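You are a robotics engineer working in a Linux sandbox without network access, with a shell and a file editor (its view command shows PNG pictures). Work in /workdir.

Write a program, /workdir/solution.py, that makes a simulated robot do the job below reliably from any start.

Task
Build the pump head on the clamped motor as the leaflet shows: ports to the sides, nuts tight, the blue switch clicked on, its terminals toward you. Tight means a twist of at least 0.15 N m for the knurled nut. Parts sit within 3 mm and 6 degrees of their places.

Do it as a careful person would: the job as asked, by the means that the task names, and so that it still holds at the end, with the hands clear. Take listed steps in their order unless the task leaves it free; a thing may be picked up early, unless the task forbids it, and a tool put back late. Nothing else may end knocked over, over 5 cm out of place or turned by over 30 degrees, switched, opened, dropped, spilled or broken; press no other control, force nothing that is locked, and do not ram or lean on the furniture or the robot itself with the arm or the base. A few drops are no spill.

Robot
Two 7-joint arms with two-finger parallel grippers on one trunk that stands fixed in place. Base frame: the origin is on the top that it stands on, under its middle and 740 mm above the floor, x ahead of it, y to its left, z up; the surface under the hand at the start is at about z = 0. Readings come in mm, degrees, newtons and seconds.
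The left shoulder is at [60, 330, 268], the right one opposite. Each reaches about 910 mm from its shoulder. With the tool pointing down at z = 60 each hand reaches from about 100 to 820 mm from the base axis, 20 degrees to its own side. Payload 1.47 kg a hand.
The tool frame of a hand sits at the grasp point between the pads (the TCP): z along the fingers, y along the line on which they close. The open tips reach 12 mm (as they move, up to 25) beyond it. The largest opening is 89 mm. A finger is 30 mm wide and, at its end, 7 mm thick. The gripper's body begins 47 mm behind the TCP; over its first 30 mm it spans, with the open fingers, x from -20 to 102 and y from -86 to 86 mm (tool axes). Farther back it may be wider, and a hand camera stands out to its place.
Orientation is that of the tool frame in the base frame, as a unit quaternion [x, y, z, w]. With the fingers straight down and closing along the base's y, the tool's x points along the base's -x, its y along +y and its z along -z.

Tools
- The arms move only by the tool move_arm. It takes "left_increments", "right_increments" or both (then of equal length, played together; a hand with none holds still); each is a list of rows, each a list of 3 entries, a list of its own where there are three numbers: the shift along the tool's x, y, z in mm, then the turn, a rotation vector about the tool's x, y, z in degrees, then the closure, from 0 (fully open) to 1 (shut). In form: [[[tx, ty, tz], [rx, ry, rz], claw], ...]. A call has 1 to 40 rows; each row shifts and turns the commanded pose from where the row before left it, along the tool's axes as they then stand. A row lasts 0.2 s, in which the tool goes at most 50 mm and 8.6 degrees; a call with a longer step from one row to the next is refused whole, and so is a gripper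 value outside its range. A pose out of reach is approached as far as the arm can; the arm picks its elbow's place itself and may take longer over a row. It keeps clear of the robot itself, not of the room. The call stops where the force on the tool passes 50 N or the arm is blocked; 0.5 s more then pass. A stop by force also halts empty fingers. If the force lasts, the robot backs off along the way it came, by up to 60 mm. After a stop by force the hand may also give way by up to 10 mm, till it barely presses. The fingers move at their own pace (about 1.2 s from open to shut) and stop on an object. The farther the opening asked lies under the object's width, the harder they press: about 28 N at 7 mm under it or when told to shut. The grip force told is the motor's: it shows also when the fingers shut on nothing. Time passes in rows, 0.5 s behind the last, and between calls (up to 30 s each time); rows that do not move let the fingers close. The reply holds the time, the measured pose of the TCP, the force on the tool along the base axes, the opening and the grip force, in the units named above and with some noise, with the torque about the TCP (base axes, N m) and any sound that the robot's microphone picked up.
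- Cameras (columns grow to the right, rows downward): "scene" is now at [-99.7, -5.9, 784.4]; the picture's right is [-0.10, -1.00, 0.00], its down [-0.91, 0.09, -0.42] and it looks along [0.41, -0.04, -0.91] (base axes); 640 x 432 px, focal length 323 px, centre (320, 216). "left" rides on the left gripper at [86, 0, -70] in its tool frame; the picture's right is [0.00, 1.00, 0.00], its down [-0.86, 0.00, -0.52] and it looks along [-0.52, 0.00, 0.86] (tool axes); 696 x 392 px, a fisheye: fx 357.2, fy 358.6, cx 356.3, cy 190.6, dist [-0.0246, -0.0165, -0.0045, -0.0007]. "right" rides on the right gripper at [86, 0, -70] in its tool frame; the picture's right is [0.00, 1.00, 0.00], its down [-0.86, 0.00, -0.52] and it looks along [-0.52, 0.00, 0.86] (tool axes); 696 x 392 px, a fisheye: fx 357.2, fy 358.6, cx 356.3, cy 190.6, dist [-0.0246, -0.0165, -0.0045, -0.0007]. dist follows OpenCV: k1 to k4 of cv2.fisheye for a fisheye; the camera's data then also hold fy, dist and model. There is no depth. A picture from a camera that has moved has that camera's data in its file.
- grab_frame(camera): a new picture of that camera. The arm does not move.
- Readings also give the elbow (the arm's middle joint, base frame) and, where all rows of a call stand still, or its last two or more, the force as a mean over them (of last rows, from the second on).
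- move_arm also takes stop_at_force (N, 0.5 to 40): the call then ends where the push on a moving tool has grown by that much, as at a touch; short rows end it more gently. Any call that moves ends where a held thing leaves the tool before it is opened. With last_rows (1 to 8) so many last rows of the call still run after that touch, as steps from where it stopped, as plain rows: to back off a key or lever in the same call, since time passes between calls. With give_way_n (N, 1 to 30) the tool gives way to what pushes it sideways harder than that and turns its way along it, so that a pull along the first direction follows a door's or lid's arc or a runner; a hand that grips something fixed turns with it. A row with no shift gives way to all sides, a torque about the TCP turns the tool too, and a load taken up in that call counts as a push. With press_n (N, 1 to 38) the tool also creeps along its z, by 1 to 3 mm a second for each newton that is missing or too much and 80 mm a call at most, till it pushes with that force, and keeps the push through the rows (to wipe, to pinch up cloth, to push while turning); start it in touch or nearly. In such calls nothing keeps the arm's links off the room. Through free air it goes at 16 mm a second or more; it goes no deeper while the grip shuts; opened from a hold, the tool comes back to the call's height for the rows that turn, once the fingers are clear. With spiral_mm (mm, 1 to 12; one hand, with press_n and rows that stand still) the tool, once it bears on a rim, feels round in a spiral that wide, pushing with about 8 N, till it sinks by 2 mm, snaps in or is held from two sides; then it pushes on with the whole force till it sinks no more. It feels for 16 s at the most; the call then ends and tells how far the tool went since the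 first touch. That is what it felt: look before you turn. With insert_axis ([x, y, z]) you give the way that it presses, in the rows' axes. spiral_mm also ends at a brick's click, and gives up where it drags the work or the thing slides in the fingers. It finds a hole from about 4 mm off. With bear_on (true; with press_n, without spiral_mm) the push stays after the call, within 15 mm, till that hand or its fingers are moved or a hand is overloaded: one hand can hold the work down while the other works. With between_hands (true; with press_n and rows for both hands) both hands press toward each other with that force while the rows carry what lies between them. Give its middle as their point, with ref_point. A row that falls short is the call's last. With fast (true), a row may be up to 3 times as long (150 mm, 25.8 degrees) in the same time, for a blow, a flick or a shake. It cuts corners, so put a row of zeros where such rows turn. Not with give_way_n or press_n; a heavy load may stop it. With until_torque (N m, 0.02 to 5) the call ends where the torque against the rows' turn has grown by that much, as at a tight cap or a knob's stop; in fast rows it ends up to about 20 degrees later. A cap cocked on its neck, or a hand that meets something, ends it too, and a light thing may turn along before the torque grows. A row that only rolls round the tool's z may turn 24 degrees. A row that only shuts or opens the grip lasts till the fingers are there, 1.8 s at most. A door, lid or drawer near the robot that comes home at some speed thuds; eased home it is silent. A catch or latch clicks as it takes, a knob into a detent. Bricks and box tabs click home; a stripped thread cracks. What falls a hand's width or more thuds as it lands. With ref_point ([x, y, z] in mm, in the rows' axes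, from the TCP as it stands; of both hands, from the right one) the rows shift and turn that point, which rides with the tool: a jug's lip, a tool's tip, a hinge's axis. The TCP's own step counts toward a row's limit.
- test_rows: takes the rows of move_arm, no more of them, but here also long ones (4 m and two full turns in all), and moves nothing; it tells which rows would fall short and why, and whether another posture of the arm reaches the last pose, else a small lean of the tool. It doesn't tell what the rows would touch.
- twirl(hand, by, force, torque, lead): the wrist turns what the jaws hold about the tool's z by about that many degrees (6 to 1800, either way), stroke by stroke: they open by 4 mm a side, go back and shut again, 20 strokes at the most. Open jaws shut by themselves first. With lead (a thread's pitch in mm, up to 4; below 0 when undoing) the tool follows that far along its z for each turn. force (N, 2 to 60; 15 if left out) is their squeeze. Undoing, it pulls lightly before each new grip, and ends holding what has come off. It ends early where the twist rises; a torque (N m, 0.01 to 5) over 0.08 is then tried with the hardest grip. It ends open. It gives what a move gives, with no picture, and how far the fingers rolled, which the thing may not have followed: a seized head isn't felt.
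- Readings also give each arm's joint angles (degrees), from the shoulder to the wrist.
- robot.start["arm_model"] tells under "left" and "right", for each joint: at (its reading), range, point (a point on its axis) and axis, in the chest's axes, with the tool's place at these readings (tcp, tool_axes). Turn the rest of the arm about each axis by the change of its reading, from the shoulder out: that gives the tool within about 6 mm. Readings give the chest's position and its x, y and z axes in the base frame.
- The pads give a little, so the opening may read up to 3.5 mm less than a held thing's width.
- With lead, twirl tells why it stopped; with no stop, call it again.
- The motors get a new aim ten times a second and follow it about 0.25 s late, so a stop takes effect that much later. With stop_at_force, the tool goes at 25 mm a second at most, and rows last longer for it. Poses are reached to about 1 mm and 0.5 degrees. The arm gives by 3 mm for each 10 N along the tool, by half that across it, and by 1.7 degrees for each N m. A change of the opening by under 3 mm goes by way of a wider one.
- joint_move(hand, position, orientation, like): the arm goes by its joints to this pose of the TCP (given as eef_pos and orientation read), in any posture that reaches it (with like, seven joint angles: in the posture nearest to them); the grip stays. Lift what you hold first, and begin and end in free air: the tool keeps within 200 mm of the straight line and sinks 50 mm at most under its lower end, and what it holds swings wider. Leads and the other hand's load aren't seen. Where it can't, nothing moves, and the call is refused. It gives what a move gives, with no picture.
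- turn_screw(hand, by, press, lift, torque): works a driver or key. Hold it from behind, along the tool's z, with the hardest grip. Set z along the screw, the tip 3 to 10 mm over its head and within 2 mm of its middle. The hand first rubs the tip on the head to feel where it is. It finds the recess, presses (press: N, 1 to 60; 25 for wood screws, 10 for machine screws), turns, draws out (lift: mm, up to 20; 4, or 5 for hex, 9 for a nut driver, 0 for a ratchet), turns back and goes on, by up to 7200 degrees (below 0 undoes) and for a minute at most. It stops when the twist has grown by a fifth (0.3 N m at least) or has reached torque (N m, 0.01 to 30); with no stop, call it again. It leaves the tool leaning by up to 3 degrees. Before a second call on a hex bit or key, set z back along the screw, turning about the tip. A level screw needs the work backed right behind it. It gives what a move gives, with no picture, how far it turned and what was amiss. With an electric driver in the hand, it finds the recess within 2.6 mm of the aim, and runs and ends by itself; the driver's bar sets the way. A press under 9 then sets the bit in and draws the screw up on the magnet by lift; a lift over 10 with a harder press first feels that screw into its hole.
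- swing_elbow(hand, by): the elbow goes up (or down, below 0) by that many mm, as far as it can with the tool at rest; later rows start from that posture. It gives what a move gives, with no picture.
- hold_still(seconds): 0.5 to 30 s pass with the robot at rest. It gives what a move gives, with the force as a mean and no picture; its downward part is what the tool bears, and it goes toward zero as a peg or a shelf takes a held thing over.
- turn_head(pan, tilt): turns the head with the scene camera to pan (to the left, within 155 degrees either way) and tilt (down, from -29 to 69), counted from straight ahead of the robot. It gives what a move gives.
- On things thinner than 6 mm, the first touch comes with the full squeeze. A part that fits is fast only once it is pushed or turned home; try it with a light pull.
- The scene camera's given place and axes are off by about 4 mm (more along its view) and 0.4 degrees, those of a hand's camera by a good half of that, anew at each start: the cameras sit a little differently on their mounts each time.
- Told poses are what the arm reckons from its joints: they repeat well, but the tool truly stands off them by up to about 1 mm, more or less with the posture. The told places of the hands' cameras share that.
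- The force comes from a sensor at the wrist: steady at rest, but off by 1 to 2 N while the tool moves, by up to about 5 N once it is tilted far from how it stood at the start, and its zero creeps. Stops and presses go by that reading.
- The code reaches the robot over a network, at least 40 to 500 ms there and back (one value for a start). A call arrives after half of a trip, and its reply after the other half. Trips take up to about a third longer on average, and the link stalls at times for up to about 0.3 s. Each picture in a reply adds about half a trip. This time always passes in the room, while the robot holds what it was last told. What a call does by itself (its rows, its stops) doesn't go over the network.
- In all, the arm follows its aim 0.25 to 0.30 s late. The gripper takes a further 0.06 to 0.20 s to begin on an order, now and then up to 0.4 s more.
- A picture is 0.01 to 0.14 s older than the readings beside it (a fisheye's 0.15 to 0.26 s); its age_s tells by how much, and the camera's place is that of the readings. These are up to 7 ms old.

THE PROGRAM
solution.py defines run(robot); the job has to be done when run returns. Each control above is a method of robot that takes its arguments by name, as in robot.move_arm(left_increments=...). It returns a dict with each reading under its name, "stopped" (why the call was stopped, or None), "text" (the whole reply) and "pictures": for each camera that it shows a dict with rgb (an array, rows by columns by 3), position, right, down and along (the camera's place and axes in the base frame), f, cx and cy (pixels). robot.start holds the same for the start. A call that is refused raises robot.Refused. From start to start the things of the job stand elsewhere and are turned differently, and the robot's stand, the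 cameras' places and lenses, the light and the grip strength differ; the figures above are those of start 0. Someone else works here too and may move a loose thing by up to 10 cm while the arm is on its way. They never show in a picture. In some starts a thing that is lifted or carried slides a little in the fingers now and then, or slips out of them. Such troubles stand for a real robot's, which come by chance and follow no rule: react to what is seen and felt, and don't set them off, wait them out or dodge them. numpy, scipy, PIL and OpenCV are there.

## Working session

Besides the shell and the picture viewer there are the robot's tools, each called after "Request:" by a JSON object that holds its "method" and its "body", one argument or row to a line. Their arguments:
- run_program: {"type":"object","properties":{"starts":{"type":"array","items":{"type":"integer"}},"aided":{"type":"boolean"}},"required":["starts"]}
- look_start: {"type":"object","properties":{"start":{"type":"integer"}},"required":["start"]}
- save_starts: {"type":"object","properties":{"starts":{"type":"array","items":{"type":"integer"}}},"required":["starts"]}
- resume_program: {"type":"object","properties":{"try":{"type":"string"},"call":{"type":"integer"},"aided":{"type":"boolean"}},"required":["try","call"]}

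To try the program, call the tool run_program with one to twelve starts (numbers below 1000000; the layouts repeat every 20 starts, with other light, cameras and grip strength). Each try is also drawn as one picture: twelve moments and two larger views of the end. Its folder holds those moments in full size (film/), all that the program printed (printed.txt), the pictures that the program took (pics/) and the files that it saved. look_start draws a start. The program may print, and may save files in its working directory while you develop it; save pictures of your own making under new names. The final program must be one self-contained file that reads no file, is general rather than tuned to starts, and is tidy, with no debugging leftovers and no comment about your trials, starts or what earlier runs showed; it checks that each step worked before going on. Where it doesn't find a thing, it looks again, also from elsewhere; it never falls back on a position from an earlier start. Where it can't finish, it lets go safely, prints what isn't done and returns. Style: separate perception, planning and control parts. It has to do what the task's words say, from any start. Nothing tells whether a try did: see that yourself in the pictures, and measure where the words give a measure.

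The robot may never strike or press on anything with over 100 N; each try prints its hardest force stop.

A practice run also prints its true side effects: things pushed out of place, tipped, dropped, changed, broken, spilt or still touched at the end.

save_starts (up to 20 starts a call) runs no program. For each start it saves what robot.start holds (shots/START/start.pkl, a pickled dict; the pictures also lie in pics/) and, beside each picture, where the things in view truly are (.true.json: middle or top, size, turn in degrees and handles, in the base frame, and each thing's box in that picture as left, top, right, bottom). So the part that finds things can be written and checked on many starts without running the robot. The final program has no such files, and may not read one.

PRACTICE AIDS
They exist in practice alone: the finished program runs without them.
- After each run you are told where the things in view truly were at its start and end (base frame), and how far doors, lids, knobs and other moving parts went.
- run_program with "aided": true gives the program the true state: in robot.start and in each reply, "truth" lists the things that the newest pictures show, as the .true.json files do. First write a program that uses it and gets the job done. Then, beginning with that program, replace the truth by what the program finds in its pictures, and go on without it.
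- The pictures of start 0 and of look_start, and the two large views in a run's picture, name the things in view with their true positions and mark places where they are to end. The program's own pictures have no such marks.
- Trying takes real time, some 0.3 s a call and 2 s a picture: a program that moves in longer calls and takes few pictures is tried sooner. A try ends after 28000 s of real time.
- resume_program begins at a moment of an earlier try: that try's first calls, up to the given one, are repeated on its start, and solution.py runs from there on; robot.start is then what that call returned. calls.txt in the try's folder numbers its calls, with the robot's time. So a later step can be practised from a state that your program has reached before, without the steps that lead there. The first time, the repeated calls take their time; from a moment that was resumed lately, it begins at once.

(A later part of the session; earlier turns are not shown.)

```bash
cd /workdir; sed -n 931,1350p solution.py
```

```text
        self.built, self.loose = [], []

    def things(self, but=None):
        return [thing for thing in (self.stack, *self.furnishings, *self.loose) if thing is not but]

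    def lying_about(self, part):
        return [thing for thing in self.loose if thing.shape is part]

    def missing(self):
        """How many of each part are in no known place."""
        return {part: len(part.seats) - sum(thing.shape is part for thing in self.built + self.loose)
                for part in LEAFLET_ORDER}

    @property
    def next_step(self):
        """The part to be built in next, and its seat in the motor's frame."""
        return STEPS[len(self.built)]

    def height_on_seat(self, thing):
        """How far a part stands straight over the next seat; infinite if it is somewhere else."""
        part, seat = self.next_step
        offset = inv(self.stack.pose @ seat) @ thing.pose
        return offset[2, 3] if thing.shape is part and norm(offset[:2, 3]) < 3 and tilt(offset) < 6 else np.inf

    def build_in(self, thing):
        self.loose.remove(thing)
        self.built.append(Thing(*self.next_step))
        large_first = sorted(self.built, key=lambda thing: -thing.shape.radius)
        blocks = [block.placed(thing.pose) for thing in large_first for block in thing.shape.blocks]
        self.stack = Thing(Shape(blocks + MOTOR.blocks, MOTOR.step), self.stack.pose)

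    def levels(self):
        """The middle and reach of each level on which a part can lie: the table, the motor's foot and its top."""
        column = grid([25], [0], np.arange(0.5, STUD_TOP))
        deck = column[self.stack.shape.colour_at(column) != AIR][-1, 2] + 0.5
        middles = transform(self.stack.pose, [self.TABLE_MIDDLE, (0, 0, 8), (0, 0, deck)])
        return zip(middles, (self.TABLE_REACH, (50, 65), (36, 36)))

    def search(self, views):
        """Looks in the views for the parts whose place isn't known."""
        if views and (thing := self.look_on_seat(views[-1])):
            self.loose.append(thing)
        wanted = self.missing()
        if views and any(wanted.values()):
            sightings = [s for level in self.levels() for s in spot(views, wanted, *level, self.things())]
            self.loose += sort_out(sightings, wanted)

    def check(self, view, thing, thorough):
        """Looks whether a loose part is still there; gives it as it lies now, or forgets it and gives None."""
        self.loose.remove(thing)
        seen = self.look_on_seat(view)
        if not (seen and seen.shape is thing.shape and norm(seen.middle - thing.middle) < 20):
            sighting = identify([view], thing.shape, thing.foot, self.things(), thorough)
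            seen = sighting and sighting.thing
        self.loose += filter(None, [seen])
        return seen

    def check_around(self, view, thing):
        """Checks a part, and its neighbours too. Gives the part as it lies now, or None."""
        for other in list(self.loose):
            close = norm(other.middle - thing.middle) < other.shape.radius + thing.shape.radius + 40
            if close and other is not thing and view.shows(other.hull, self.things(but=other)).mean() > 0.9:
                self.check(view, other, thorough=False)
        thing = self.check(view, thing, thorough=True)
        self.search([view])
        return thing

    def stack_in_view(self, view, others):
        """The stack as this view has it, so that the view's own errors cancel against it."""
        return refine([view], self.stack, others, STACK_PLAY, reaches=(4, 3, 2, 1.5))

    def look_on_seat(self, view):
        """A missing part that the view shows on the next seat, whether it is home or not; or None."""
        part, seat = self.next_step
        home = Thing(part, self.stack.pose @ seat)
        if (not self.missing()[part] or min(map(self.height_on_seat, self.loose), default=np.inf) < np.inf
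                or norm(view.eye - home.middle) > 300 or view.shows(home.hull, []).mean() < 0.8):
            return None
        stack = self.stack_in_view(view, [home])
        starts = [Thing(part, shift(z=height) @ stack.pose @ seat) for height in np.linspace(0, part.entry, 4)]
        sightings = [judge([view], refine([view], start, [stack], SEAT_PLAY, reaches=(4, 3, 2, 2, 1.5)), [stack])
                     for start in starts]
        best = max(sightings, key=lambda sighting: sighting.edges)
        thing = best.thing.moved(self.stack.pose @ inv(stack.pose))
        return thing if best.borne_out and self.height_on_seat(thing) < np.inf else None


# ======================================================================================================
# Planning
# ======================================================================================================

DOWN = turn(x=180)
OUTWARD = {"left": 1, "right": -1}
PARK_BEARING = 20
TWIST_LIMIT = 158
TWIRL_TWIST = 110
STAND_OFF = 65
ROUTE_MARGIN = 20


def hand_pose(point, heading, lean=0.0):
    """A tool pose. heading: the way that its camera side faces; lean: how far the fingers point up toward that side."""
    return shift(*point) @ turn(z=heading) @ turn(y=-lean) @ DOWN


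def to_polar(side, tool):
    """A tool pose as its arm takes it: radius, bearing, height, twist of the wrist and the two angles of its lean."""
    offset, upward = origin(tool) - ARM_BASES[side], tool @ DOWN
    swing = normalised(np.array([upward[2, 1], -upward[2, 0]])) * tilt(upward)
    heading = bearing((upward @ turn(*-swing))[:, 0])
    return np.array([norm(offset[:2]), bearing(offset), offset[2], wrap(heading - bearing(offset)), *swing])


def from_polar(side, radius, direction, height, twist=0.0, *swing):
    return shift(*ARM_BASES[side]) @ turn(z=direction) @ shift(radius, 0, height) @ turn(z=twist) @ turn(*swing) @ DOWN


def park_pose(side):
    return from_polar(side, 290, PARK_BEARING * OUTWARD[side], 320)


def other_arm(side):
    """The room that the other arm takes up while it is parked."""
    other = "right" if side == "left" else "left"
    return Thing(PARKED_ARM, shift(*ARM_BASES[other]) @ turn(z=PARK_BEARING * OUTWARD[other]))


def obstacles(bench, side, but=None):
    return [*bench.things(but), other_arm(side)]


def clearance(spheres, things, enough):
    """The least distance between the spheres and the things, told only up to what is enough."""
    for thing in things:
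        near = spheres[norm(spheres[:, :3] - thing.middle, axis=1) - spheres[:, 3] < thing.shape.radius + enough]
        enough = (thing.distance(near[:, :3]) - near[:, 3]).min(initial=enough) if len(near) else enough
    return enough


def lowest(spheres):
    return (spheres[:, 2] - spheres[:, 3]).min()


def off_column(side, tool):
    """How far the hand is from the axis of the arm's own column; wide open, as the robot reckons it."""
    hand = placed(hand_spheres(WIDEST), tool)
    return (norm(hand[:, :2] - ARM_BASES[side][:2], axis=1) - hand[:, 3]).min()


def reach_cost(side, tool):
    """How awkward a pose is for the arm; infinite where it can't take it."""
    _, direction, _, twist, *_ = to_polar(side, tool)
    room = off_column(side, tool)
    radius = norm((transform(tool, [0, 0, -HAND_LENGTH]) - ARM_BASES[side])[:2])
    if abs(twist) > TWIST_LIMIT or abs(direction) > 150 or not 183 < radius < 700 or room < 70:
        return np.inf
    strain = max(0, abs(twist) - 110) + max(0, 240 - radius) + max(0, radius - 400) / 4
    return strain / 10 + 1.5 * max(0, 88 - room)


def stance_cost(side, tool, gaps, things):
    """How awkward it is to come to this pose along the fingers or from above, and to work them between the gaps."""
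    cost, room = reach_cost(side, tool), 12
    if cost == np.inf or clearance(arm_spheres(side, shift(z=150) @ tool, max(gaps)), [other_arm(side)], 25) < 25:
        return np.inf
    backs = (0, STAND_OFF / 2, STAND_OFF)
    for pose, gap in chain(((tool @ shift(z=-back), max(gaps)) for back in backs),
                           ((shift(z=back) @ tool, min(gaps)) for back in backs)):
        room = clearance(arm_spheres(side, pose, gap), things, room)
        if room < 1:
            return np.inf
    return cost + 40 / room


def route(side, start, goal, gaps, things, held=None):
    """Tool poses that lead up, in an arc round the arm's base over all things, and down; None without room.

    gaps: the fingers' opening at the start, and from the first pose on.
    """
    def straightened(polar):
        return np.array([np.clip(polar[0], 220, 600), *polar[1:4], 0, 0])

    def lack(polar):
        spheres = np.vstack([arm_spheres(side, from_polar(side, *polar), gap, held) for gap in set(gaps)])
        return ROUTE_MARGIN - clearance(spheres, things, min(ROUTE_MARGIN, lowest(spheres) - 25))

    backed_out = start @ shift(z=-STAND_OFF)
    if held and off_column(side, start) < min(95, off_column(side, backed_out) - 10):
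        onward = route(side, backed_out, goal, gaps, things, held)
        return onward and [backed_out, *onward]
    things = [thing for thing in things if thing is not ARM_FEET[side]]
    first, last = to_polar(side, start), to_polar(side, goal)
    swings_round = abs(first - last)[[1, 3]].max() > 55
    corners = [first, straightened(first), straightened(last), last] if swings_round else [first, last]
    polars, lengths = [first.copy()], [0.0]
    for here, there in zip(corners, corners[1:]):
        radial, round_, _, twist, *swing = there - here
        length = np.hypot(radial, np.radians(round_) * max(here[0], there[0]))
        angle = abs(round_ + twist) + norm(swing)
        count = int(max(length / 20, angle / 4.1)) + 1
        polars += list(np.linspace(here, there, count + 1)[1:])
        lengths += [max(length, angle) / count] * count
    polars, travelled = np.array(polars), np.cumsum(lengths)
    polars[1:-1, 2] = min(first[2], last[2])
    for polar in polars:
        while (missing := lack(polar)) > 0:
            polar[2] += max(missing, 8)
            if polar[2] > 400:
                return None
    polars[:, 2] = (polars[:, 2] - 1.5 * abs(travelled - travelled[:, None])).max(1)
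    arc = [from_polar(side, *polar) for polar in (*polars[:-1:2], polars[-1])]
    ascent = [(shift(z=up) @ start, gaps[0]) for up in np.arange(STAND_OFF, polars[0, 2] - first[2], 15)]
    descent = [(shift(z=up) @ goal, gaps[1]) for up in np.arange(0, polars[-1, 2] - last[2], 15)]
    if any(clearance(arm_spheres(side, pose, gap), things, 1) < 0 for pose, gap in ascent + descent):
        return None
    return [arc[0], *arc, arc[-1], goal]


def overview(side, direction, radius, lean):
    """The tool pose with the camera high over the table, at this bearing (outward) and radius from the arm's base."""
    return from_polar(side, radius, direction * OUTWARD[side], 380, 0, 0, -lean) @ shift(*-origin(CAMERA_IN_TOOL))


def close_up(side, point, twist, lean, distance):
    """The tool pose that has the camera look straight at the point from this distance."""
    target = transform(CAMERA_IN_TOOL, [0, 0, distance])
    return hand_pose(point, bearing(point - ARM_BASES[side]) + twist, lean) @ shift(*-target)


def survey_poses(side):
    near, far = (310, -3), (400, 25)
    return [overview(side, *station)
            for station in ((35, *near), (-15, *near), (-65, *near), (-55, *far), (-10, *far), (35, *far))]


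def motor_poses(side, bench):
    top = transform(bench.stack.pose, [0, 0, 104])
    return [close_up(side, top, twist, lean, 215)
            for twist, lean in ((-140, 0), (-100, 25), (-50, 0), (0, 25), (50, 0), (100, 25), (140, 0))]


def search_poses(bench, place):
    """Pairs of side and tool pose from which the whole table is seen, those that look nearest to the place first."""
    def miss(station):
        camera = station[1] @ CAMERA_IN_TOOL
        return norm(origin(camera) - camera[:3, 2] * camera[2, 3] / camera[2, 2] - place)

    stations, motor = [], transform(bench.stack.pose, [0, 0, 40])
    for side in ARM_BASES:
        farther = [overview(side, *station) for station in (
            (85, 310, -3), (80, 400, 25), (-75, 290, 20), (40, 540, 40), (5, 560, 40), (-25, 560, 40))]
        round_motor = [close_up(side, motor, twist, -5, 300) for twist in (-120, 0, 120)]
        stations += [(side, pose) for pose in survey_poses(side) + farther + round_motor]
    side = min(ARM_BASES, key=lambda side: norm(place - ARM_BASES[side]))
    return [(side, close_up(side, place, twist, 0, 270)) for twist in (-110, 0, 110)] + sorted(stations, key=miss)


@dataclass
class Plan:
    """How a part is taken and where it is let go, as tool poses. It is built in, or only set down another way."""
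    side: str
    thing: Thing
    width: float
    pick: np.ndarray
    put: np.ndarray
    builds_in: bool

    @property
    def held(self):
        """The part in the tool's frame."""
        return self.thing.moved(inv(self.pick))

    def following(self, thing):
        """The same plan for the part as it now lies."""
        return replace(self, thing=thing, pick=thing.turned_like(self.thing).pose @ inv(self.held.pose))

    def resembles(self, other):
        return self.side == other.side and alike(self.pick, other.pick, 30, 25) and alike(self.put, other.put, 30, 25)

    def needs(self, side, tool):
        return self.side == side and any(alike(tool, pose, 8, 8) for pose in (self.pick, self.put))


def pick_gaps(width):
    return width, min(width + 14, WIDEST)


def put_gaps(width):
    return width, width + 6


def mountings(bench, thing, seat, but):
    """The plans that take an upright part straight to its seat, the best first."""
    part, plans = thing.shape, []
    goal = shift(z=part.loose_at) @ bench.stack.pose @ seat
    for side, pinch, aside, flip in product(ARM_BASES, part.pinches, part.asides, (0, 180) if part.period else (0,)):
        things = obstacles(bench, side, but)
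        height = part.tip + tip_reach(pinch.width) - pinch.pose[2, 3]
        grips = [symmetry @ pinch.pose @ shift(aside, 0, height) @ turn(z=flip) @ DOWN for symmetry in part.symmetries]
        picks, puts = ([(cost, to_polar(side, pose @ grip)[3], pose @ grip) for grip in grips
                        if (cost := stance_cost(side, pose @ grip, gaps(pinch.width), things)) < np.inf]
                       for pose, gaps in ((thing.pose, pick_gaps), (goal, put_gaps)))
        if picks and not fits_between_fingers(side, picks[0][2], pinch.width, thing):
            continue
        for (pick_cost, pick_twist, pick), (put_cost, put_twist, put) in product(picks, puts):
            cost = pick_cost + put_cost + abs(aside) / 2 + abs(pick_twist - put_twist) / 60
            cost += abs(put_twist - TWIRL_TWIST) / 5 if part is NUT else 0
            plans.append((cost, Plan(side, thing, pinch.width, pick, put, builds_in=True)))
    return [plan for _, plan in sorted(plans, key=lambda pair: pair[0])]


def fits_between_fingers(side, tool, width, thing):
    return clearance(arm_spheres(side, tool, width + 3), [thing], 1) > 0


def steps_from_upright(thing):
    """How much turning a part still needs, in degrees; more where it can't be taken by a pinch that would right it."""
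    level = any(abs((thing.pose @ symmetry @ pinch.pose)[2, 1]) < 0.6
                for symmetry, pinch in product(thing.shape.symmetries, thing.shape.pinches))
    return tilt(thing.pose) + (0 if level else 60)


def leaning_grips(thing):
    """Rows of (cost, width, pick pose, change of lean) by which a part can be taken and tipped, the best first."""
    part, rows = thing.shape, []
    places = grid(span(16, 4), np.arange(-4, 17, 1))
    symmetries = part.symmetries[:None if part.period else 12 if abs(thing.pose[2, 2]) > 0.95 else 1]
    for pinch, symmetry, flip in product(part.pinches + part.handles, symmetries, (90, -90)):
        frame = thing.pose @ symmetry @ pinch.pose
        if abs(frame[2, 1]) > 0.2:
            continue
        heading = bearing(frame[:, 1]) + flip
        top = (turn(z=-heading) @ thing.pose)[:3, 2]
        patch = transform(frame, grid(span(pinch.patch[0], 2), [0], span(pinch.patch[1], 1)))
        righting = round(bearing(top[[2, 0]])) if abs(top[1]) < 0.3 else 0
        for change, lean in product({righting, 0, 90, -90, 110, -110}, range(-35, 66, 5)):
            if not -50 <= lean + change <= 65:
                continue
            pick, put = (hand_pose(origin(frame), heading, angle) for angle in (lean, lean + change))
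            tipped = thing.moved(put @ inv(pick))
            if change and steps_from_upright(tipped) > steps_from_upright(thing) - 10:
                continue
            offsets = np.column_stack([places[:, 0], 0 * places[:, 0], places[:, 1] - tip_reach(pinch.width)])
            on_pad = transform(inv(pick), patch) - offsets[:, None]
            cover = ((abs(on_pad[..., 0]) < 14) & (on_pad[..., 2] < tip_reach(pinch.width) - 1)).mean(1)
            pick_room, put_room = (lowest(placed(hand_spheres(pinch.width), pose)) + offsets @ pose[2, :3] - level
                                   for pose, level in ((pick, thing.foot[2]), (put, tipped.foot[2])))
            fall = np.maximum(0, 2 - put_room)
            costs = (steps_from_upright(tipped) + 40 * (1 - cover) + 3 * fall - np.minimum(pick_room, 4)
                     + abs(places[:, 0]) / 4 + (abs(lean) + abs(lean + change)) / 10
                     + 10 * any(pinch is handle for handle in part.handles))
            costs[(pick_room < 1.5) | (cover < 0.3) | (fall > 9)] = np.inf
            for aside in np.unique(places[:, 0]):
                best = np.where(places[:, 0] == aside, costs, np.inf)
                if best.min() < np.inf:
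                    rows.append((best.min(), pinch.width, pick @ shift(*offsets[best.argmin()]), change))
    return sorted(rows, key=lambda row: row[0])


def free_spots(bench, side, thing):
    """Places on the table that are easy to reach and have room round them, the best first."""
    spots = np.array([origin(from_polar(side, radius, direction * OUTWARD[side], 0))
                      for radius, direction in product(range(280, 481, 50), range(-50, 51, 10))])
    to_edge = (bench.TABLE_REACH - abs(transform(inv(bench.stack.pose), spots) - bench.TABLE_MIDDLE)[:, :2]).min(1)
    low, high = (np.min([other.distance(spots + [0, 0, height]) for other in bench.things(but=thing)], axis=0)
                 for height in (10, 150))
    room = 3 * np.minimum(low, 110) + 2 * np.minimum(high, 160) + np.minimum(to_edge, 200)
    worth = room - norm(spots - thing.foot, axis=1) / 2
    return [spots[i] for i in np.argsort(-worth) if low[i] > thing.shape.radius + 25 and to_edge[i] > 90]


def setting_down(side, held, width, spot, twist, lean):
    """The tool pose that has the held part over the spot, as low as the part and the fingers allow."""
    tool = hand_pose(spot, bearing(spot - ARM_BASES[side]) + twist, lean)
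    tool = shift(*(spot - held.moved(tool).foot)) @ tool
    return shift(z=max(0, 2 - lowest(arm_spheres(side, tool, width)))) @ tool


def ways_to_take(bench, thing):
    """Rows of (side, width, pick pose, change of lean) for which there is room; those with little of it come last."""
    sides = sorted(ARM_BASES, key=lambda side: norm(thing.middle - ARM_BASES[side]))
    cramped = []
    for (_, width, pick, change), side in product(leaning_grips(thing), sides):
        cost = stance_cost(side, pick, pick_gaps(width), obstacles(bench, side, thing))
        if cost < np.inf and fits_between_fingers(side, pick, width, thing):
            if cost < 14:
                yield side, width, pick, change
            else:
                cramped.append((cost, side, width, pick, change))
    yield from (row[1:] for row in sorted(cramped, key=lambda row: row[0]))


def regrasps(bench, thing, seat):
    """The plans that set a part down on the table, nearer to upright or where it is easier to take; the best first."""
    spots = {side: free_spots(bench, side, thing) for side in ARM_BASES}
    for side, width, pick, change in islice(ways_to_take(bench, thing), 60):
        things, held = obstacles(bench, side, thing), thing.moved(inv(pick))
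        *_, pick_twist, _, swing = to_polar(side, pick)
        puts = (setting_down(side, held, width, spot, twist, change - swing)
                for spot in spots[side] for twist in np.copysign(80, [pick_twist, -pick_twist]))
        for put in islice((put for put in puts if stance_cost(side, put, pick_gaps(width), things) < 12), 4):
            if not held.moved(put).upright or mountings(bench, held.moved(put), seat, but=thing):
                yield Plan(side, thing, width, pick, put, builds_in=False)
                break


def plans_for(bench, things, seat):
    """All plans that bring one of these like parts on toward the seat, the best first."""
    for thing in things:
        if thing.upright:
            yield from mountings(bench, thing, seat, but=thing)
    for thing in things:
        yield from regrasps(bench, thing, seat)


# ======================================================================================================
# Control
# ======================================================================================================

class Mishap(Exception):
```

```bash
cd /workdir; sed -n 1351,1800p solution.py
```

```text
    """A step has gone wrong and may be tried again."""


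def increments(start, path, closure, stride, sweep_angle):
    """The rows that lead from the start through the poses, none longer than the stride and the angle.

    A mere roll round the tool's axis may go faster.
    """
    rows = []
    for here, there in zip([start, *path], path):
        step = inv(here) @ there
        way, angles = origin(step).round(6), rotation_vector(step).round(6)
        limit = sweep_angle if way.any() or angles[:2].any() else max(sweep_angle, 18)
        count = int(max(norm(way) / stride, norm(angles) / limit)) + 1
        rows += [[transform(turn(*-angles * k / count), way / count).tolist(), (angles / count).tolist(), closure]
                 for k in range(count)]
    return rows


class Arm:
    """One arm with its hand and camera. aim: the pose last commanded."""

    def __init__(self, robot, side):
        self.robot, self.side, self.mount = robot, side, Mount()
        self.reading, self.parked, self.last_sound = robot.start, False, ""
        self.aim, self.closure = self.pose, 0.0

    @property
    def pose(self):
        angles = Rotation.from_quat(self.reading[f"{self.side}_orientation"]).as_rotvec(degrees=True)
        return shift(*self.reading[f"{self.side}_eef_pos"]) @ turn(*angles)

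    @property
    def gap(self):
        return round(self.reading[f"{self.side}_finger_gap"])

    @property
    def holds(self):
        return self.closure == 1 and self.gap > 4

    @property
    def heard_click(self):
        """Whether a catch was heard to take, and nothing since."""
        return self.last_sound.endswith("snap")

    def _play(self, path, stride=45, **options):
        """Moves through the poses; gives why the arm stopped early, if it did."""
        rows = increments(self.aim, path, self.closure, stride, 8.4)
        self.parked = False
        for first in range(0, len(rows), 40):
            self.reading = self.robot.move_arm(**{f"{self.side}_increments": rows[first:first + 40]}, **options)
            self.last_sound = self.reading["text"].partition("heard:")[2].split("\n")[0].strip() or self.last_sound
            if self.reading["stopped"] or "out of reach" in self.reading["text"]:
                self.aim = self.pose
                return self.reading["stopped"] or "a pose was out of reach"
        self.aim = path[-1]
        return None

    def move(self, *path, stride=45):
        if stop := self._play(path, stride):
            raise Mishap(stop)

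    def can_follow(self, path):
        marks = [*path[:-1:len(path) // 24 + 1], path[-1]]
        rows = increments(self.aim, marks, self.closure, 1000, 180)
        try:
            return "every row is in reach" in self.robot.test_rows(**{f"{self.side}_increments": rows})["text"]
        except self.robot.Refused:
            return False

    def settle(self, pose):
        """Moves to a pose close by, and makes up for what the joints leave over."""
        self.move(pose, pose, stride=15)
        if norm(origin(self.pose) - origin(pose)) > 0.5 or angle_between(self.pose, pose) > 0.4:
            self.move(*[pose @ inv(self.pose) @ self.aim] * 2)

    def feel(self, way, force=5):
        """Goes slowly by this vector, or till the push has grown by the force. Gives how far it fell short."""
        start, direction, before = self.aim, normalised(np.array(way, float)), self.pose
        stop = self._play([shift(*way) @ start], stride=max(3, norm(way) / 39), stop_at_force=force)
        if not stop:
            return 0.0
        if "as much as was asked" not in stop:
            raise Mishap(stop)
        gone = (origin(self.pose) - origin(before)) @ direction
        self.aim = shift(*gone * direction) @ start
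        return max(norm(way) - gone, 0.01)

    def feel_round(self, force, width):
        """Presses what is held on a rim and circles till it sinks in."""
        self._play([self.aim] * 10, press_n=force, spiral_mm=width)
        self.aim = self.pose
        if not self.holds:
            raise Mishap("the part left the fingers")

    def open(self, gap):
        self.closure = float(np.clip(1 - gap / WIDEST, 0, 1))
        self.move(self.aim)

    def shut(self):
        self.open(0)

    def wait(self, seconds):
        self.reading = self.robot.hold_still(seconds=seconds)

    def twirl(self, angle, torque, lead):
        """Screws what is between the fingers on by the angle, and ends open. Gives whether the torque was reached."""
        self.reading = self.robot.twirl(hand=self.side, by=float(angle), force=15, torque=torque, lead=lead)
        self.aim, self.closure = self.pose, 1 - self.gap / WIDEST
        return "torque asked for" in (self.reading["stopped"] or "")

    def look(self):
        self.move(self.aim)
        view = View(self.robot.grab_frame(camera=self.side)["pictures"][self.side], self.mount)
        view.blinds.append(Thing(finger_shape(self.gap), view.tool))
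        return view

    def rise(self):
        """Goes straight up over all things, as far as the arm can."""
        self._play([shift(z=max(0, 340 - self.aim[2, 3])) @ self.aim], stride=20)

    def park(self):
        """Goes by the joints to the resting pose, which also sets the elbow and the wrist straight."""
        pose = park_pose(self.side)
        self.reading = self.robot.joint_move(
            hand=self.side, position=origin(pose).tolist(), like=[-PARK_BEARING, -30, 0, 125, 0, 85, 0],
            orientation=Rotation.from_matrix(pose[:3, :3]).as_quat().tolist())
        self.aim, self.parked = self.pose, True


# ======================================================================================================
# The job
# ======================================================================================================

ATTEMPTS, PATIENCE = 30, 1200  # how often one part is taken up, and for how many seconds
SEAT_TOLERANCE, TOLERANCE_IF_FELT = 2.2, 3.5  # how high over its seat a part may seem
THREAD_PITCH = 0.8
# In N m. The fingers slip on the knurl at about the firm torques; if they do, one of the least has to be felt.
SNUG_TORQUE, FIRM_TORQUES, LEAST_TORQUES = 0.12, (0.2, 0.22), (0.19, 0.18, 0.17, 0.16, 0.16)


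class Unfinished(Exception):
    """The job can't go on."""


class Job:
    def __init__(self, robot):
        self.robot = robot
        self.arms = {side: Arm(robot, side) for side in ARM_BASES}
        self.bench, self.last_place, self.stations, self.ruled_out = None, np.zeros(3), [], []

    def carry_out(self):
        self.survey()
        for part, seat in STEPS:
            self.install(part, seat)

    @property
    def clock(self):
        return max(arm.reading["clock"] for arm in self.arms.values())

    def left_to_do(self):
        return [part.name for part, _ in STEPS[len(self.bench.built) if self.bench else 0:]]

    # Getting about

    def arm(self, side):
        """The arm of this side, once the other one is out of its way."""
        for arm in self.arms.values():
            if arm.side != side:
                self.park(arm)
        return self.arms[side]

    def park(self, arm):
        if not arm.parked:
            try:
                self.travel(arm, park_pose(arm.side), arm.gap)
            except Mishap:
                arm.rise()
            arm.park()

    def travel(self, arm, goal, gap, held=None):
        """Goes over all things to the goal; slower with a part, which would be flung far if it came loose."""
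        path = route(arm.side, arm.aim, goal, (arm.gap, gap), obstacles(self.bench, arm.side), held)
        if path is None:
            raise Mishap("there is no free way for the hand")
        if abs(gap - arm.gap) > 2:
            arm.move(path[0])
            arm.open(gap)
        arm.move(*path[:-1], stride=25 if held else 45)
        arm.move(goal, stride=15)

    def look_from(self, side, pose):
        """A list of the view from this pose; an empty one if the hand can't get there."""
        things = obstacles(self.bench, side)
        if reach_cost(side, pose) == np.inf or clearance(arm_spheres(side, pose, WIDEST), things, 15) < 15:
            return []
        arm = self.arm(side)
        path = route(side, arm.aim, pose, (arm.gap, WIDEST), things)
        if path is None or not arm.can_follow(path):
            return []
        self.travel(arm, pose, WIDEST)
        return [arm.look()]

    # Finding things

    def survey(self):
        views = []
        for arm in self.arms.values():
            arm.park()
        for arm in self.arms.values():
            for pose in survey_poses(arm.side):
                arm.move(*route(arm.side, arm.aim, pose, (WIDEST, WIDEST), []))
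                views.append(arm.look())
            arm.park()
        views.append(View(self.robot.grab_frame(camera="scene")["pictures"]["scene"], Mount()))
        motor = find_motor(views)
        if motor is None:
            raise Unfinished("the motor can't be found")
        self.bench = Bench(motor, find_furnishings(views, motor))
        for side in self.arms:
            if close_views := [view for pose in motor_poses(side, self.bench) for view in self.look_from(side, pose)]:
                self.bench.stack = calibrate_by(close_views, self.bench.stack)
        self.bench.search(views[:-1])
        self.last_place = origin(motor.pose)

    def find(self, part):
        """The loose parts of this kind, the nearest first. While one is missing, looks from station after station."""
        while self.bench.missing()[part]:
            self.stations = self.stations or 2 * search_poses(self.bench, self.last_place)
            self.bench.search(self.look_from(*self.stations.pop(0)))
            if not self.stations:
                raise Unfinished(f"a {part.name} can't be found")
        return sorted(self.bench.lying_about(part), key=lambda thing: norm(thing.middle - self.last_place))

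    def choose(self, plans):
        """The first plan for which there is a free way that the arm can follow."""
        barred = []
        for plan in takewhile(lambda _: len(barred) < 40, plans):
            if any(map(plan.resembles, self.ruled_out)) or any(plan.needs(*stance) for stance in barred):
                continue
            arm, things = self.arm(plan.side), obstacles(self.bench, plan.side, plan.thing)
            ready = plan.pick @ shift(z=-STAND_OFF)
            fetch = route(arm.side, arm.aim, ready, (arm.gap, max(pick_gaps(plan.width))), things)
            if not (fetch and arm.can_follow([*fetch, plan.pick])):
                barred.append((arm.side, plan.pick))
                continue
            bring = route(arm.side, plan.pick, shift(z=STAND_OFF) @ plan.put, [plan.width] * 2, things, plan.held)
            if bring and arm.can_follow([*fetch, *bring, plan.put]):
                return plan
            barred.append((arm.side, plan.put if bring else plan.pick))
        return None

    @contextmanager
    def on_trial(self, plan):
        """Rules the plan out if something goes wrong meanwhile."""
        self.ruled_out.append(plan)
        yield
        self.ruled_out.pop()

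    def approach(self, things, seat):
        """Brings a hand before one of these like parts. Gives the plan if it agrees with what is seen from there."""
        plan = self.choose(plans_for(self.bench, things, seat))
        self.last_place = (plan.thing if plan else things[0]).foot
        if plan is None:
            self.bench.loose.remove(things[0])
            self.ruled_out.clear()
            raise Mishap("it can't be reached")
        arm, gaps = self.arm(plan.side), pick_gaps(plan.width)
        with self.on_trial(plan):
            self.travel(arm, plan.pick @ shift(z=-STAND_OFF), max(gaps))
        seen = self.bench.check_around(arm.look(), plan.thing)
        if seen and seen.matches(plan.thing, 7, 10):
            self.stations.clear()
            plan = plan.following(seen)
            if stance_cost(arm.side, plan.pick, gaps, obstacles(self.bench, arm.side, seen)) < np.inf:
                return plan
        return None

    # Handling parts

    def install(self, part, seat):
        """Handles such a part till it is seen home in its seat, and is made fast if it needs that."""
        self.ruled_out.clear()
        fitted, reason = False, "it doesn't get into its place"
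        deadline = self.clock + PATIENCE
        for _ in takewhile(lambda _: self.clock < deadline or fitted, range(ATTEMPTS)):
            try:
                things = sorted(self.find(part), key=self.bench.height_on_seat)
                home = self.bench.height_on_seat(things[0]) < (TOLERANCE_IF_FELT if fitted else SEAT_TOLERANCE)
                if home and (fitted or part not in (NUT, SWITCH)):
                    return self.bench.build_in(things[0])
                if plan := self.approach(things, seat):
                    fitted = False
                    self.handle(self.arms[plan.side], plan, seat)
                    fitted = plan.builds_in and (part is not SWITCH or self.arms[plan.side].heard_click)
            except (Mishap, self.robot.Refused) as mishap:
                reason = str(mishap)
                self.stand_clear()
        raise Unfinished(f"the {part.name} failed: {reason}")

    def handle(self, arm, plan, seat):
        """Takes the part and lets it go as planned. If that fails while it is held, it is put back."""
        try:
            with self.on_trial(plan):
                held = self.take(arm, plan)
            if plan.builds_in:
                self.insert(arm, plan, held, seat)
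            else:
                self.set_down(arm, plan.put, held)
        except (Mishap, self.robot.Refused):
            arm.wait(2)
            self.last_place = origin(arm.pose) * [1, 1, 0]
            if arm.holds:
                self.ruled_out.append(plan)
                self.set_down(arm, plan.pick, plan.held)
            raise

    def take(self, arm, plan):
        """Grips the part; gives it in the tool's frame."""
        arm.settle(plan.pick @ shift(z=-STAND_OFF))
        short = arm.feel(STAND_OFF * plan.pick[:3, 2], force=6)
        if short:
            arm.move(shift(z=1.5) @ arm.aim)
        if short < 3:
            arm.shut()
            view = arm.look()
            sighting = follow(view, plan.thing, self.bench.things(but=plan.thing))
            as_planned = sighting.borne_out and sighting.thing.matches(plan.thing, 20, 45)
            if abs(arm.gap - plan.width) < 4 and (as_planned or not plan.builds_in):
                self.bench.loose.remove(plan.thing)
                return sighting.thing.moved(inv(view.tool)) if plan.builds_in else plan.held
        self.let_go(arm, max(pick_gaps(plan.width)))
        self.bench.check_around(arm.look(), plan.thing)
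        raise Mishap("the fingers missed it")

    def let_go(self, arm, gap):
        arm.open(gap)
        arm.move(arm.aim @ shift(z=-STAND_OFF), stride=15)

    def set_down(self, arm, tool, held):
        self.travel(arm, shift(z=30) @ tool, arm.gap, held)
        arm.feel([0, 0, -31])
        self.last_place = held.moved(arm.pose).foot
        self.let_go(arm, max(pick_gaps(arm.gap)))
        self.bench.search([arm.look()])

    def insert(self, arm, plan, held, seat):
        part, height = held.shape, self.bench.height_on_seat(plan.thing)
        if height == np.inf:
            above = STUD_TOP + ROUTE_MARGIN - seat[2, 3]
            self.travel(arm, shift(z=above - part.loose_at) @ plan.put, arm.gap, held)
            if arm.feel([0, 0, part.entry + 5 - above]):
                arm.move(shift(z=6) @ arm.aim)
        for attempt in range(3):
            if height < np.inf and attempt == 0:
                put = shift(z=-height) @ arm.aim
            else:
                held, put = self.line_up(arm, held, seat)
            if self.lower(arm, part, put[2, 3]):
                self.last_place = held.moved(put).foot
                if part is NUT:
                    self.tighten(arm, shift(*self.last_place[:2], put[2, 3]) @ DOWN, plan.width)
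                self.let_go(arm, max(arm.gap, *put_gaps(plan.width)))
                return self.bench.search([arm.look()])
            arm.move(shift(z=put[2, 3] + part.entry + 5 - arm.aim[2, 3]) @ arm.aim, stride=5)
        raise Mishap("it doesn't go in")

    def line_up(self, arm, held, seat):
        """Sets the held part just over its seat. Gives how it lies in the hand, and the tool's pose once it is home."""
        view = arm.look()
        sighting = follow(view, held.moved(view.tool), [self.bench.stack])
        part, held = held.shape, sighting.thing.moved(inv(view.tool))
        stack = self.bench.stack_in_view(view, [sighting.thing])
        put = Thing(part, stack.pose @ seat).turned_like(sighting.thing).pose @ inv(held.pose)
        room = clearance(arm_spheres(arm.side, shift(z=part.loose_at) @ put, arm.gap), [stack], 1)
        if not sighting.borne_out or angle_between(put, view.tool) > 45 or room < -1.5:
            raise Mishap("it has slid in the fingers")
        arm.settle(shift(z=part.entry + 4) @ put)
        return held, put

    def lower(self, arm, part, height):
        """Lowers the held part till the tool is at this height, feeling for the hole. Gives whether it got there."""
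        def left():
            return arm.pose[2, 3] - height

        slack = part.loose_at + 2.5
        arm.feel([0, 0, -left() - 3])
        if left() > slack:
            arm.feel_round(*((8, 2) if part is NUT else (12, 3)))
            if left() > 1 and part is not NUT:
                arm.feel([0, 0, -left() - 3])
        if part is NUT:
            return left() < part.entry - 2.5
        if left() < slack and part is SWITCH:
            arm.feel([0, 0, -10], force=15)
            fast = arm.feel([0, 0, 4], force=3)
            arm.feel([0, 0, -10], force=10)
            return fast > 0 and arm.heard_click
        return left() < slack

    def tighten(self, arm, tool, width):
        """Runs the nut down and makes it tight, by swings of the wrist with the TCP at the place of this tool pose."""
        def twist():
            return to_polar(arm.side, arm.aim)[3]

        def swing(angle, torque):
            reached = arm.twirl(np.clip(twist() + TWIRL_TWIST, 30, angle), torque, THREAD_PITCH)
            if not width < arm.gap < width + 14:
                self.let_go(arm, width + 14)
                raise Mishap("it has left the fingers")
            half_way = turn(z=(twist() - TWIRL_TWIST) / 2)
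            arm.move(arm.aim @ half_way, arm.aim @ half_way @ half_way,
                     from_polar(arm.side, *to_polar(arm.side, tool)[:3], TWIRL_TWIST))
            return reached

        if any(swing(2 * TWIRL_TWIST, SNUG_TORQUE) for _ in range(16)):
            reached = [swing(90, torque) for torque in FIRM_TORQUES]
            if any(reached) or any(swing(90, torque) for torque in LEAST_TORQUES):
                return
        self.let_go(arm, width + 14)
        raise Mishap("it doesn't get tight")

    def stand_clear(self):
        for arm in self.arms.values():
            if arm.holds:
                arm.feel([0, 0, -arm.aim[2, 3]])
                self.let_go(arm, arm.gap + 8)
            self.park(arm)


def run(robot):
    job = Job(robot)
    try:
        job.carry_out()
        print("The pump head is built.")
    except (Unfinished, Mishap, robot.Refused) as reason:
        print(f"Stopped, as {reason}. Not fitted: {', '.join(job.left_to_do())}.")
    try:
        job.stand_clear()
    except (Mishap, robot.Refused) as reason:
        print(f"A hand couldn't be parked: {reason}.")
```

Request:
{"method": "run_program", "body": {
  "starts": [300,301,302,303,304,305,306,307,308,309],
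  "aided": false
}}

```text
start 300: the program ran to its end; ended at 1706 s after 822 calls; force stops 0; side effects: none; picture: runs/029_start300/film.png
truly, at the start (base frame, mm): cam bearing middle [101.0, -18.0, 6.0], turned 143.0 degrees; drive housing middle [204.0, 135.0, 12.0], turned -158.0 degrees; pump diaphragm middle [173.0, 268.0, 6.0], turned -128.0 degrees; valve plate middle [310.0, 276.0, 6.0], turned 47.0 degrees; check valve middle [302.0, -425.0, 9.0], turned 67.0 degrees; check valve middle [225.0, -105.0, 9.0], turned 86.0 degrees; check valve middle [317.0, -191.0, 9.0], turned -58.0 degrees; head cover middle [200.0, -203.0, 12.0], turned -49.0 degrees; knurled nut middle [397.0, -333.0, 11.0], turned -174.0 degrees; knurled nut middle [237.0, -356.0, 11.0], turned -78.0 degrees; knurled nut middle [428.0, -249.0, 11.0], turned -178.0 degrees; pressure switch middle [332.0, 74.0, 13.0], turned 25.0 degrees; leaflet middle [512.0, 3.0, 133.0], turned -98.0 degrees; check valves carton middle [600.0, -500.0, 30.0], turned -94.0 degrees
truly, at the end (base frame, mm): drive housing middle [196.0, -6.0, 116.0], turned 150.0 degrees; pump diaphragm middle [207.0, 1.0, 125.0], turned -90.0 degrees; valve plate middle [196.0, 6.0, 137.0], turned 30.0 degrees; head cover middle [208.0, 0.0, 155.0], turned -90.0 degrees; knurled nut middle [235.0, 0.0, 171.0], turned -136.0 degrees; knurled nut middle [183.0, -30.0, 171.0], turned 55.0 degrees; knurled nut middle [182.0, 30.0, 171.0], turned -129.0 degrees; pressure switch middle [195.0, 0.0, 174.0], turned -90.0 degrees; diaphragms carton middle [590.0, 480.0, 40.0], turned -87.0 degrees; check valves carton middle [600.0, -500.0, 30.0], turned -94.0 degrees
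The pump head is built.

start 301: the program ran to its end; ended at 1286 s after 567 calls; force stops 0; side effects: none; picture: runs/029_start301/film.png
truly, at the start (base frame, mm): cam bearing middle [197.0, 170.0, 6.0], turned -38.0 degrees; drive housing middle [216.0, 290.0, 12.0], turned -9.0 degrees; pump diaphragm middle [406.0, 258.0, 6.0], turned 77.0 degrees; valve plate middle [268.0, 401.0, 6.0], turned 125.0 degrees; check valve middle [440.0, 80.0, 9.0], turned 68.0 degrees; check valve middle [121.0, -82.0, 9.0], turned -45.0 degrees; check valve middle [445.0, 7.0, 9.0], turned 16.0 degrees; head cover middle [167.0, 52.0, 12.0], turned -103.0 degrees; knurled nut middle [316.0, -178.0, 11.0], turned -24.0 degrees; knurled nut middle [75.0, -207.0, 11.0], turned -94.0 degrees; knurled nut middle [271.0, -65.0, 11.0], turned 89.0 degrees; pressure switch middle [243.0, -208.0, 13.0], turned 12.0 degrees; leaflet middle [582.0, 147.0, 133.0], turned -92.0 degrees
truly, at the end (base frame, mm): drive housing middle [297.0, 157.0, 116.0], turned 30.0 degrees; pump diaphragm middle [296.0, 157.0, 125.0], turned 30.0 degrees; valve plate middle [296.0, 157.0, 137.0], turned 30.0 degrees; head cover middle [307.0, 150.0, 155.0], turned -90.0 degrees; knurled nut middle [335.0, 150.0, 171.0], turned -19.0 degrees; knurled nut middle [282.0, 120.0, 171.0], turned 177.0 degrees; knurled nut middle [282.0, 180.0, 171.0], turned 115.0 degrees; pressure switch middle [295.0, 150.0, 174.0], turned -90.0 degrees; leaflet middle [582.0, 147.0, 133.0], turned -92.0 degrees
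The pump head is built.

start 302: the program ran to its end; ended at 1336 s after 547 calls; force stops 0; side effects: none; picture: runs/029_start302/film.png
truly, at the start (base frame, mm): cam bearing middle [203.0, 125.0, 6.0], turned -92.0 degrees; drive housing middle [279.0, 321.0, 12.0], turned -76.0 degrees; pump diaphragm middle [155.0, 470.0, 6.0], turned -121.0 degrees; valve plate middle [388.0, 314.0, 6.0], turned -5.0 degrees; check valve middle [402.0, -258.0, 9.0], turned 73.0 degrees; check valve middle [420.0, 119.0, 9.0], turned -144.0 degrees; check valve middle [401.0, -150.0, 9.0], turned -1.0 degrees; head cover middle [200.0, -9.0, 12.0], turned 102.0 degrees; knurled nut middle [149.0, -141.0, 11.0], turned 139.0 degrees; knurled nut middle [323.0, -173.0, 11.0], turned -39.0 degrees; knurled nut middle [414.0, -198.0, 11.0], turned 49.0 degrees; pressure switch middle [353.0, 47.0, 13.0], turned -67.0 degrees; leaflet middle [600.0, 114.0, 133.0], turned -104.0 degrees
truly, at the end (base frame, mm): drive housing middle [308.0, 151.0, 116.0], turned -90.0 degrees; pump diaphragm middle [308.0, 150.0, 125.0], turned -90.0 degrees; valve plate middle [308.0, 150.0, 137.0], turned -90.0 degrees; head cover middle [308.0, 150.0, 155.0], turned -90.0 degrees; knurled nut middle [282.0, 180.0, 171.0], turned 158.0 degrees; knurled nut middle [335.0, 150.0, 171.0], turned -32.0 degrees; knurled nut middle [282.0, 120.0, 171.0], turned 29.0 degrees; pressure switch middle [296.0, 150.0, 174.0], turned -90.0 degrees
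The pump head is built.

start 303: the program ran to its end; ended at 1581 s after 740 calls; force stops 0; side effects: none; picture: runs/029_start303/film.png
truly, at the start (base frame, mm): cam bearing middle [185.0, 308.0, 6.0], turned -179.0 degrees; drive housing middle [274.0, 82.0, 12.0], turned -99.0 degrees; pump diaphragm middle [408.0, 46.0, 6.0], turned -135.0 degrees; valve plate middle [368.0, 230.0, 6.0], turned -165.0 degrees; check valve middle [418.0, -141.0, 9.0], turned -48.0 degrees; check valve middle [491.0, -254.0, 9.0], turned 170.0 degrees; check valve middle [538.0, -364.0, 9.0], turned -135.0 degrees; head cover middle [228.0, -215.0, 12.0], turned -41.0 degrees; knurled nut middle [190.0, -382.0, 11.0], turned -61.0 degrees; knurled nut middle [200.0, -53.0, 11.0], turned 131.0 degrees; knurled nut middle [358.0, -208.0, 11.0], turned 15.0 degrees; pressure switch middle [389.0, -534.0, 13.0], turned 9.0 degrees; leaflet middle [595.0, 51.0, 133.0], turned -87.0 degrees
truly, at the end (base frame, mm): drive housing middle [308.0, -49.0, 116.0], turned -90.0 degrees; pump diaphragm middle [308.0, -49.0, 125.0], turned -90.0 degrees; valve plate middle [296.0, -56.0, 137.0], turned 150.0 degrees; head cover middle [308.0, -50.0, 155.0], turned -90.0 degrees; knurled nut middle [283.0, -80.0, 171.0], turned -143.0 degrees; knurled nut middle [335.0, -50.0, 171.0], turned 93.0 degrees; knurled nut middle [283.0, -20.0, 171.0], turned 19.0 degrees; pressure switch middle [296.0, -50.0, 174.0], turned -90.0 degrees
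The pump head is built.

start 304: the program ran to its end; ended at 1478 s after 656 calls; force stops 0; side effects: none; picture: runs/029_start304/film.png
truly, at the start (base frame, mm): cam bearing middle [401.0, 66.0, 6.0], turned -123.0 degrees; drive housing middle [299.0, 303.0, 12.0], turned 141.0 degrees; pump diaphragm middle [49.0, 213.0, 6.0], turned 121.0 degrees; valve plate middle [302.0, 523.0, 6.0], turned -125.0 degrees; check valve middle [412.0, 11.0, 9.0], turned -38.0 degrees; check valve middle [370.0, -243.0, 9.0], turned -17.0 degrees; check valve middle [402.0, -185.0, 9.0], turned 104.0 degrees; head cover middle [294.0, -151.0, 12.0], turned -35.0 degrees; knurled nut middle [32.0, -130.0, 11.0], turned -179.0 degrees; knurled nut middle [53.0, -87.0, 11.0], turned -143.0 degrees; knurled nut middle [277.0, 54.0, 11.0], turned 72.0 degrees; pressure switch middle [125.0, -123.0, 13.0], turned -107.0 degrees; leaflet middle [563.0, 161.0, 133.0], turned -84.0 degrees
truly, at the end (base frame, mm): drive housing middle [258.0, 150.0, 116.0], turned 90.0 degrees; pump diaphragm middle [246.0, 143.0, 125.0], turned 150.0 degrees; valve plate middle [246.0, 143.0, 137.0], turned 150.0 degrees; head cover middle [258.0, 150.0, 155.0], turned -90.0 degrees; knurled nut middle [232.0, 180.0, 171.0], turned -147.0 degrees; knurled nut middle [285.0, 150.0, 171.0], turned -51.0 degrees; knurled nut middle [232.0, 120.0, 171.0], turned -164.0 degrees; pressure switch middle [246.0, 150.0, 174.0], turned -90.0 degrees; leaflet middle [563.0, 161.0, 133.0], turned -84.0 degrees; check valves carton middle [650.0, -350.0, 30.0], turned -94.0 degrees
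The pump head is built.

start 305: the program ran to its end; ended at 1290 s after 540 calls; force stops 0; side effects: none; picture: runs/029_start305/film.png
truly, at the start (base frame, mm): cam bearing middle [319.0, -155.0, 6.0], turned 66.0 degrees; drive housing middle [211.0, 63.0, 12.0], turned -48.0 degrees; pump diaphragm middle [367.0, 222.0, 6.0], turned 142.0 degrees; valve plate middle [509.0, 217.0, 6.0], turned 136.0 degrees; check valve middle [303.0, 78.0, 9.0], turned -85.0 degrees; check valve middle [184.0, -312.0, 9.0], turned -82.0 degrees; check valve middle [287.0, -202.0, 9.0], turned 28.0 degrees; head cover middle [398.0, -453.0, 12.0], turned -80.0 degrees; knurled nut middle [113.0, -95.0, 11.0], turned -157.0 degrees; knurled nut middle [197.0, -184.0, 11.0], turned 110.0 degrees; knurled nut middle [470.0, -282.0, 11.0], turned -58.0 degrees; pressure switch middle [265.0, -508.0, 13.0], turned -57.0 degrees; leaflet middle [623.0, -102.0, 133.0], turned -94.0 degrees
truly, at the end (base frame, mm): drive housing middle [307.0, -50.0, 116.0], turned -90.0 degrees; pump diaphragm middle [295.0, -56.0, 125.0], turned 150.0 degrees; valve plate middle [295.0, -56.0, 137.0], turned 150.0 degrees; head cover middle [307.0, -50.0, 155.0], turned -90.0 degrees; knurled nut middle [283.0, -20.0, 171.0], turned 163.0 degrees; knurled nut middle [335.0, -50.0, 171.0], turned 114.0 degrees; knurled nut middle [283.0, -80.0, 171.0], turned -44.0 degrees; pressure switch middle [295.0, -50.0, 174.0], turned -90.0 degrees
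The pump head is built.

start 306: the program ran to its end; ended at 1312 s after 565 calls; force stops 0; side effects: none; picture: runs/029_start306/film.png
truly, at the start (base frame, mm): cam bearing middle [165.0, 11.0, 6.0], turned 177.0 degrees; drive housing middle [232.0, 321.0, 12.0], turned 45.0 degrees; pump diaphragm middle [394.0, 187.0, 6.0], turned 129.0 degrees; valve plate middle [409.0, 362.0, 6.0], turned -66.0 degrees; check valve middle [242.0, -105.0, 9.0], turned -137.0 degrees; check valve middle [299.0, 166.0, 9.0], turned 84.0 degrees; check valve middle [315.0, -53.0, 9.0], turned 6.0 degrees; head cover middle [501.0, -156.0, 12.0], turned -6.0 degrees; knurled nut middle [254.0, -228.0, 11.0], turned -6.0 degrees; knurled nut middle [366.0, -73.0, 11.0], turned -87.0 degrees; knurled nut middle [281.0, -144.0, 11.0], turned -54.0 degrees; pressure switch middle [108.0, -122.0, 13.0], turned 156.0 degrees; leaflet middle [591.0, 130.0, 133.0], turned -93.0 degrees
truly, at the end (base frame, mm): drive housing middle [308.0, 51.0, 116.0], turned -90.0 degrees; pump diaphragm middle [296.0, 43.0, 125.0], turned 150.0 degrees; valve plate middle [308.0, 50.0, 137.0], turned -90.0 degrees; head cover middle [308.0, 51.0, 155.0], turned -90.0 degrees; knurled nut middle [282.0, 20.0, 171.0], turned -3.0 degrees; knurled nut middle [335.0, 50.0, 171.0], turned -33.0 degrees; knurled nut middle [282.0, 80.0, 171.0], turned -63.0 degrees; pressure switch middle [296.0, 51.0, 174.0], turned -90.0 degrees
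The pump head is built.

start 307: the program ran to its end; ended at 1326 s after 550 calls; force stops 1, the hardest at 50 N; side effects: none; picture: runs/029_start307/film.png
truly, at the start (base frame, mm): cam bearing middle [407.0, 68.0, 6.0], turned -111.0 degrees; drive housing middle [170.0, 174.0, 12.0], turned 40.0 degrees; pump diaphragm middle [152.0, 61.0, 6.0], turned 158.0 degrees; valve plate middle [349.0, 187.0, 6.0], turned -63.0 degrees; check valve middle [256.0, -153.0, 9.0], turned -28.0 degrees; check valve middle [337.0, -243.0, 9.0], turned 0.0 degrees; check valve middle [376.0, -386.0, 9.0], turned 165.0 degrees; head cover middle [261.0, -246.0, 12.0], turned -113.0 degrees; knurled nut middle [374.0, -149.0, 11.0], turned 9.0 degrees; knurled nut middle [430.0, -389.0, 11.0], turned 28.0 degrees; knurled nut middle [160.0, -151.0, 11.0], turned -45.0 degrees; pressure switch middle [210.0, -522.0, 13.0], turned 88.0 degrees; leaflet middle [592.0, 71.0, 133.0], turned -104.0 degrees
truly, at the end (base frame, mm): drive housing middle [296.0, -44.0, 116.0], turned 30.0 degrees; pump diaphragm middle [296.0, -56.0, 125.0], turned 150.0 degrees; valve plate middle [308.0, -51.0, 137.0], turned -90.0 degrees; head cover middle [308.0, -50.0, 155.0], turned -90.0 degrees; knurled nut middle [335.0, -50.0, 171.0], turned 55.0 degrees; knurled nut middle [283.0, -80.0, 171.0], turned 62.0 degrees; knurled nut middle [283.0, -20.0, 171.0], turned -57.0 degrees; pressure switch middle [296.0, -50.0, 174.0], turned -90.0 degrees
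The pump head is built.

start 308: the program ran to its end; ended at 1631 s after 624 calls; force stops 1, the hardest at 50 N; side effects: none; picture: runs/029_start308/film.png
truly, at the start (base frame, mm): cam bearing middle [300.0, 28.0, 6.0], turned 70.0 degrees; drive housing middle [254.0, 301.0, 12.0], turned -67.0 degrees; pump diaphragm middle [247.0, 429.0, 6.0], turned -31.0 degrees; valve plate middle [67.0, 153.0, 6.0], turned -112.0 degrees; check valve middle [91.0, -123.0, 9.0], turned -2.0 degrees; check valve middle [348.0, 102.0, 9.0], turned -32.0 degrees; check valve middle [281.0, -134.0, 9.0], turned 42.0 degrees; head cover middle [118.0, 13.0, 12.0], turned 66.0 degrees; knurled nut middle [197.0, -38.0, 11.0], turned 163.0 degrees; knurled nut middle [216.0, -198.0, 11.0], turned 84.0 degrees; knurled nut middle [328.0, -97.0, 11.0], turned 154.0 degrees; pressure switch middle [422.0, -153.0, 13.0], turned 66.0 degrees; leaflet middle [561.0, 217.0, 133.0], turned -89.0 degrees
truly, at the end (base frame, mm): drive housing middle [258.0, 150.0, 116.0], turned -90.0 degrees; pump diaphragm middle [258.0, 150.0, 125.0], turned -90.0 degrees; valve plate middle [246.0, 157.0, 137.0], turned 30.0 degrees; head cover middle [258.0, 150.0, 155.0], turned -90.0 degrees; knurled nut middle [285.0, 150.0, 171.0], turned -173.0 degrees; knurled nut middle [232.0, 120.0, 171.0], turned 84.0 degrees; knurled nut middle [232.0, 180.0, 171.0], turned 157.0 degrees; pressure switch middle [245.0, 150.0, 174.0], turned -90.0 degrees; leaflet middle [561.0, 217.0, 133.0], turned -89.0 degrees; check valves carton middle [650.0, -350.0, 30.0], turned -94.0 degrees
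The pump head is built.

start 309: the program ran to its end; ended at 1501 s after 604 calls; force stops 0; side effects: none; picture: runs/029_start309/film.png
truly, at the start (base frame, mm): cam bearing middle [462.0, 162.0, 6.0], turned -123.0 degrees; drive housing middle [445.0, 5.0, 12.0], turned -53.0 degrees; pump diaphragm middle [205.0, 129.0, 6.0], turned -178.0 degrees; valve plate middle [265.0, 309.0, 6.0], turned -40.0 degrees; check valve middle [38.0, -227.0, 9.0], turned -77.0 degrees; check valve middle [407.0, -308.0, 9.0], turned 56.0 degrees; check valve middle [189.0, -434.0, 9.0], turned 179.0 degrees; head cover middle [98.0, -141.0, 12.0], turned 25.0 degrees; knurled nut middle [365.0, -282.0, 11.0], turned -35.0 degrees; knurled nut middle [386.0, -174.0, 11.0], turned -32.0 degrees; knurled nut middle [208.0, -293.0, 11.0], turned -40.0 degrees; pressure switch middle [311.0, -198.0, 13.0], turned -105.0 degrees; leaflet middle [611.0, 28.0, 133.0], turned -89.0 degrees
truly, at the end (base frame, mm): drive housing middle [308.0, -50.0, 116.0], turned -90.0 degrees; pump diaphragm middle [296.0, -57.0, 125.0], turned 150.0 degrees; valve plate middle [307.0, -49.0, 137.0], turned -90.0 degrees; head cover middle [307.0, -49.0, 155.0], turned -90.0 degrees; knurled nut middle [283.0, -20.0, 171.0], turned -14.0 degrees; knurled nut middle [335.0, -50.0, 171.0], turned -4.0 degrees; knurled nut middle [283.0, -80.0, 171.0], turned -106.0 degrees; pressure switch middle [295.0, -49.0, 174.0], turned -91.0 degrees
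The pump head is built.
```

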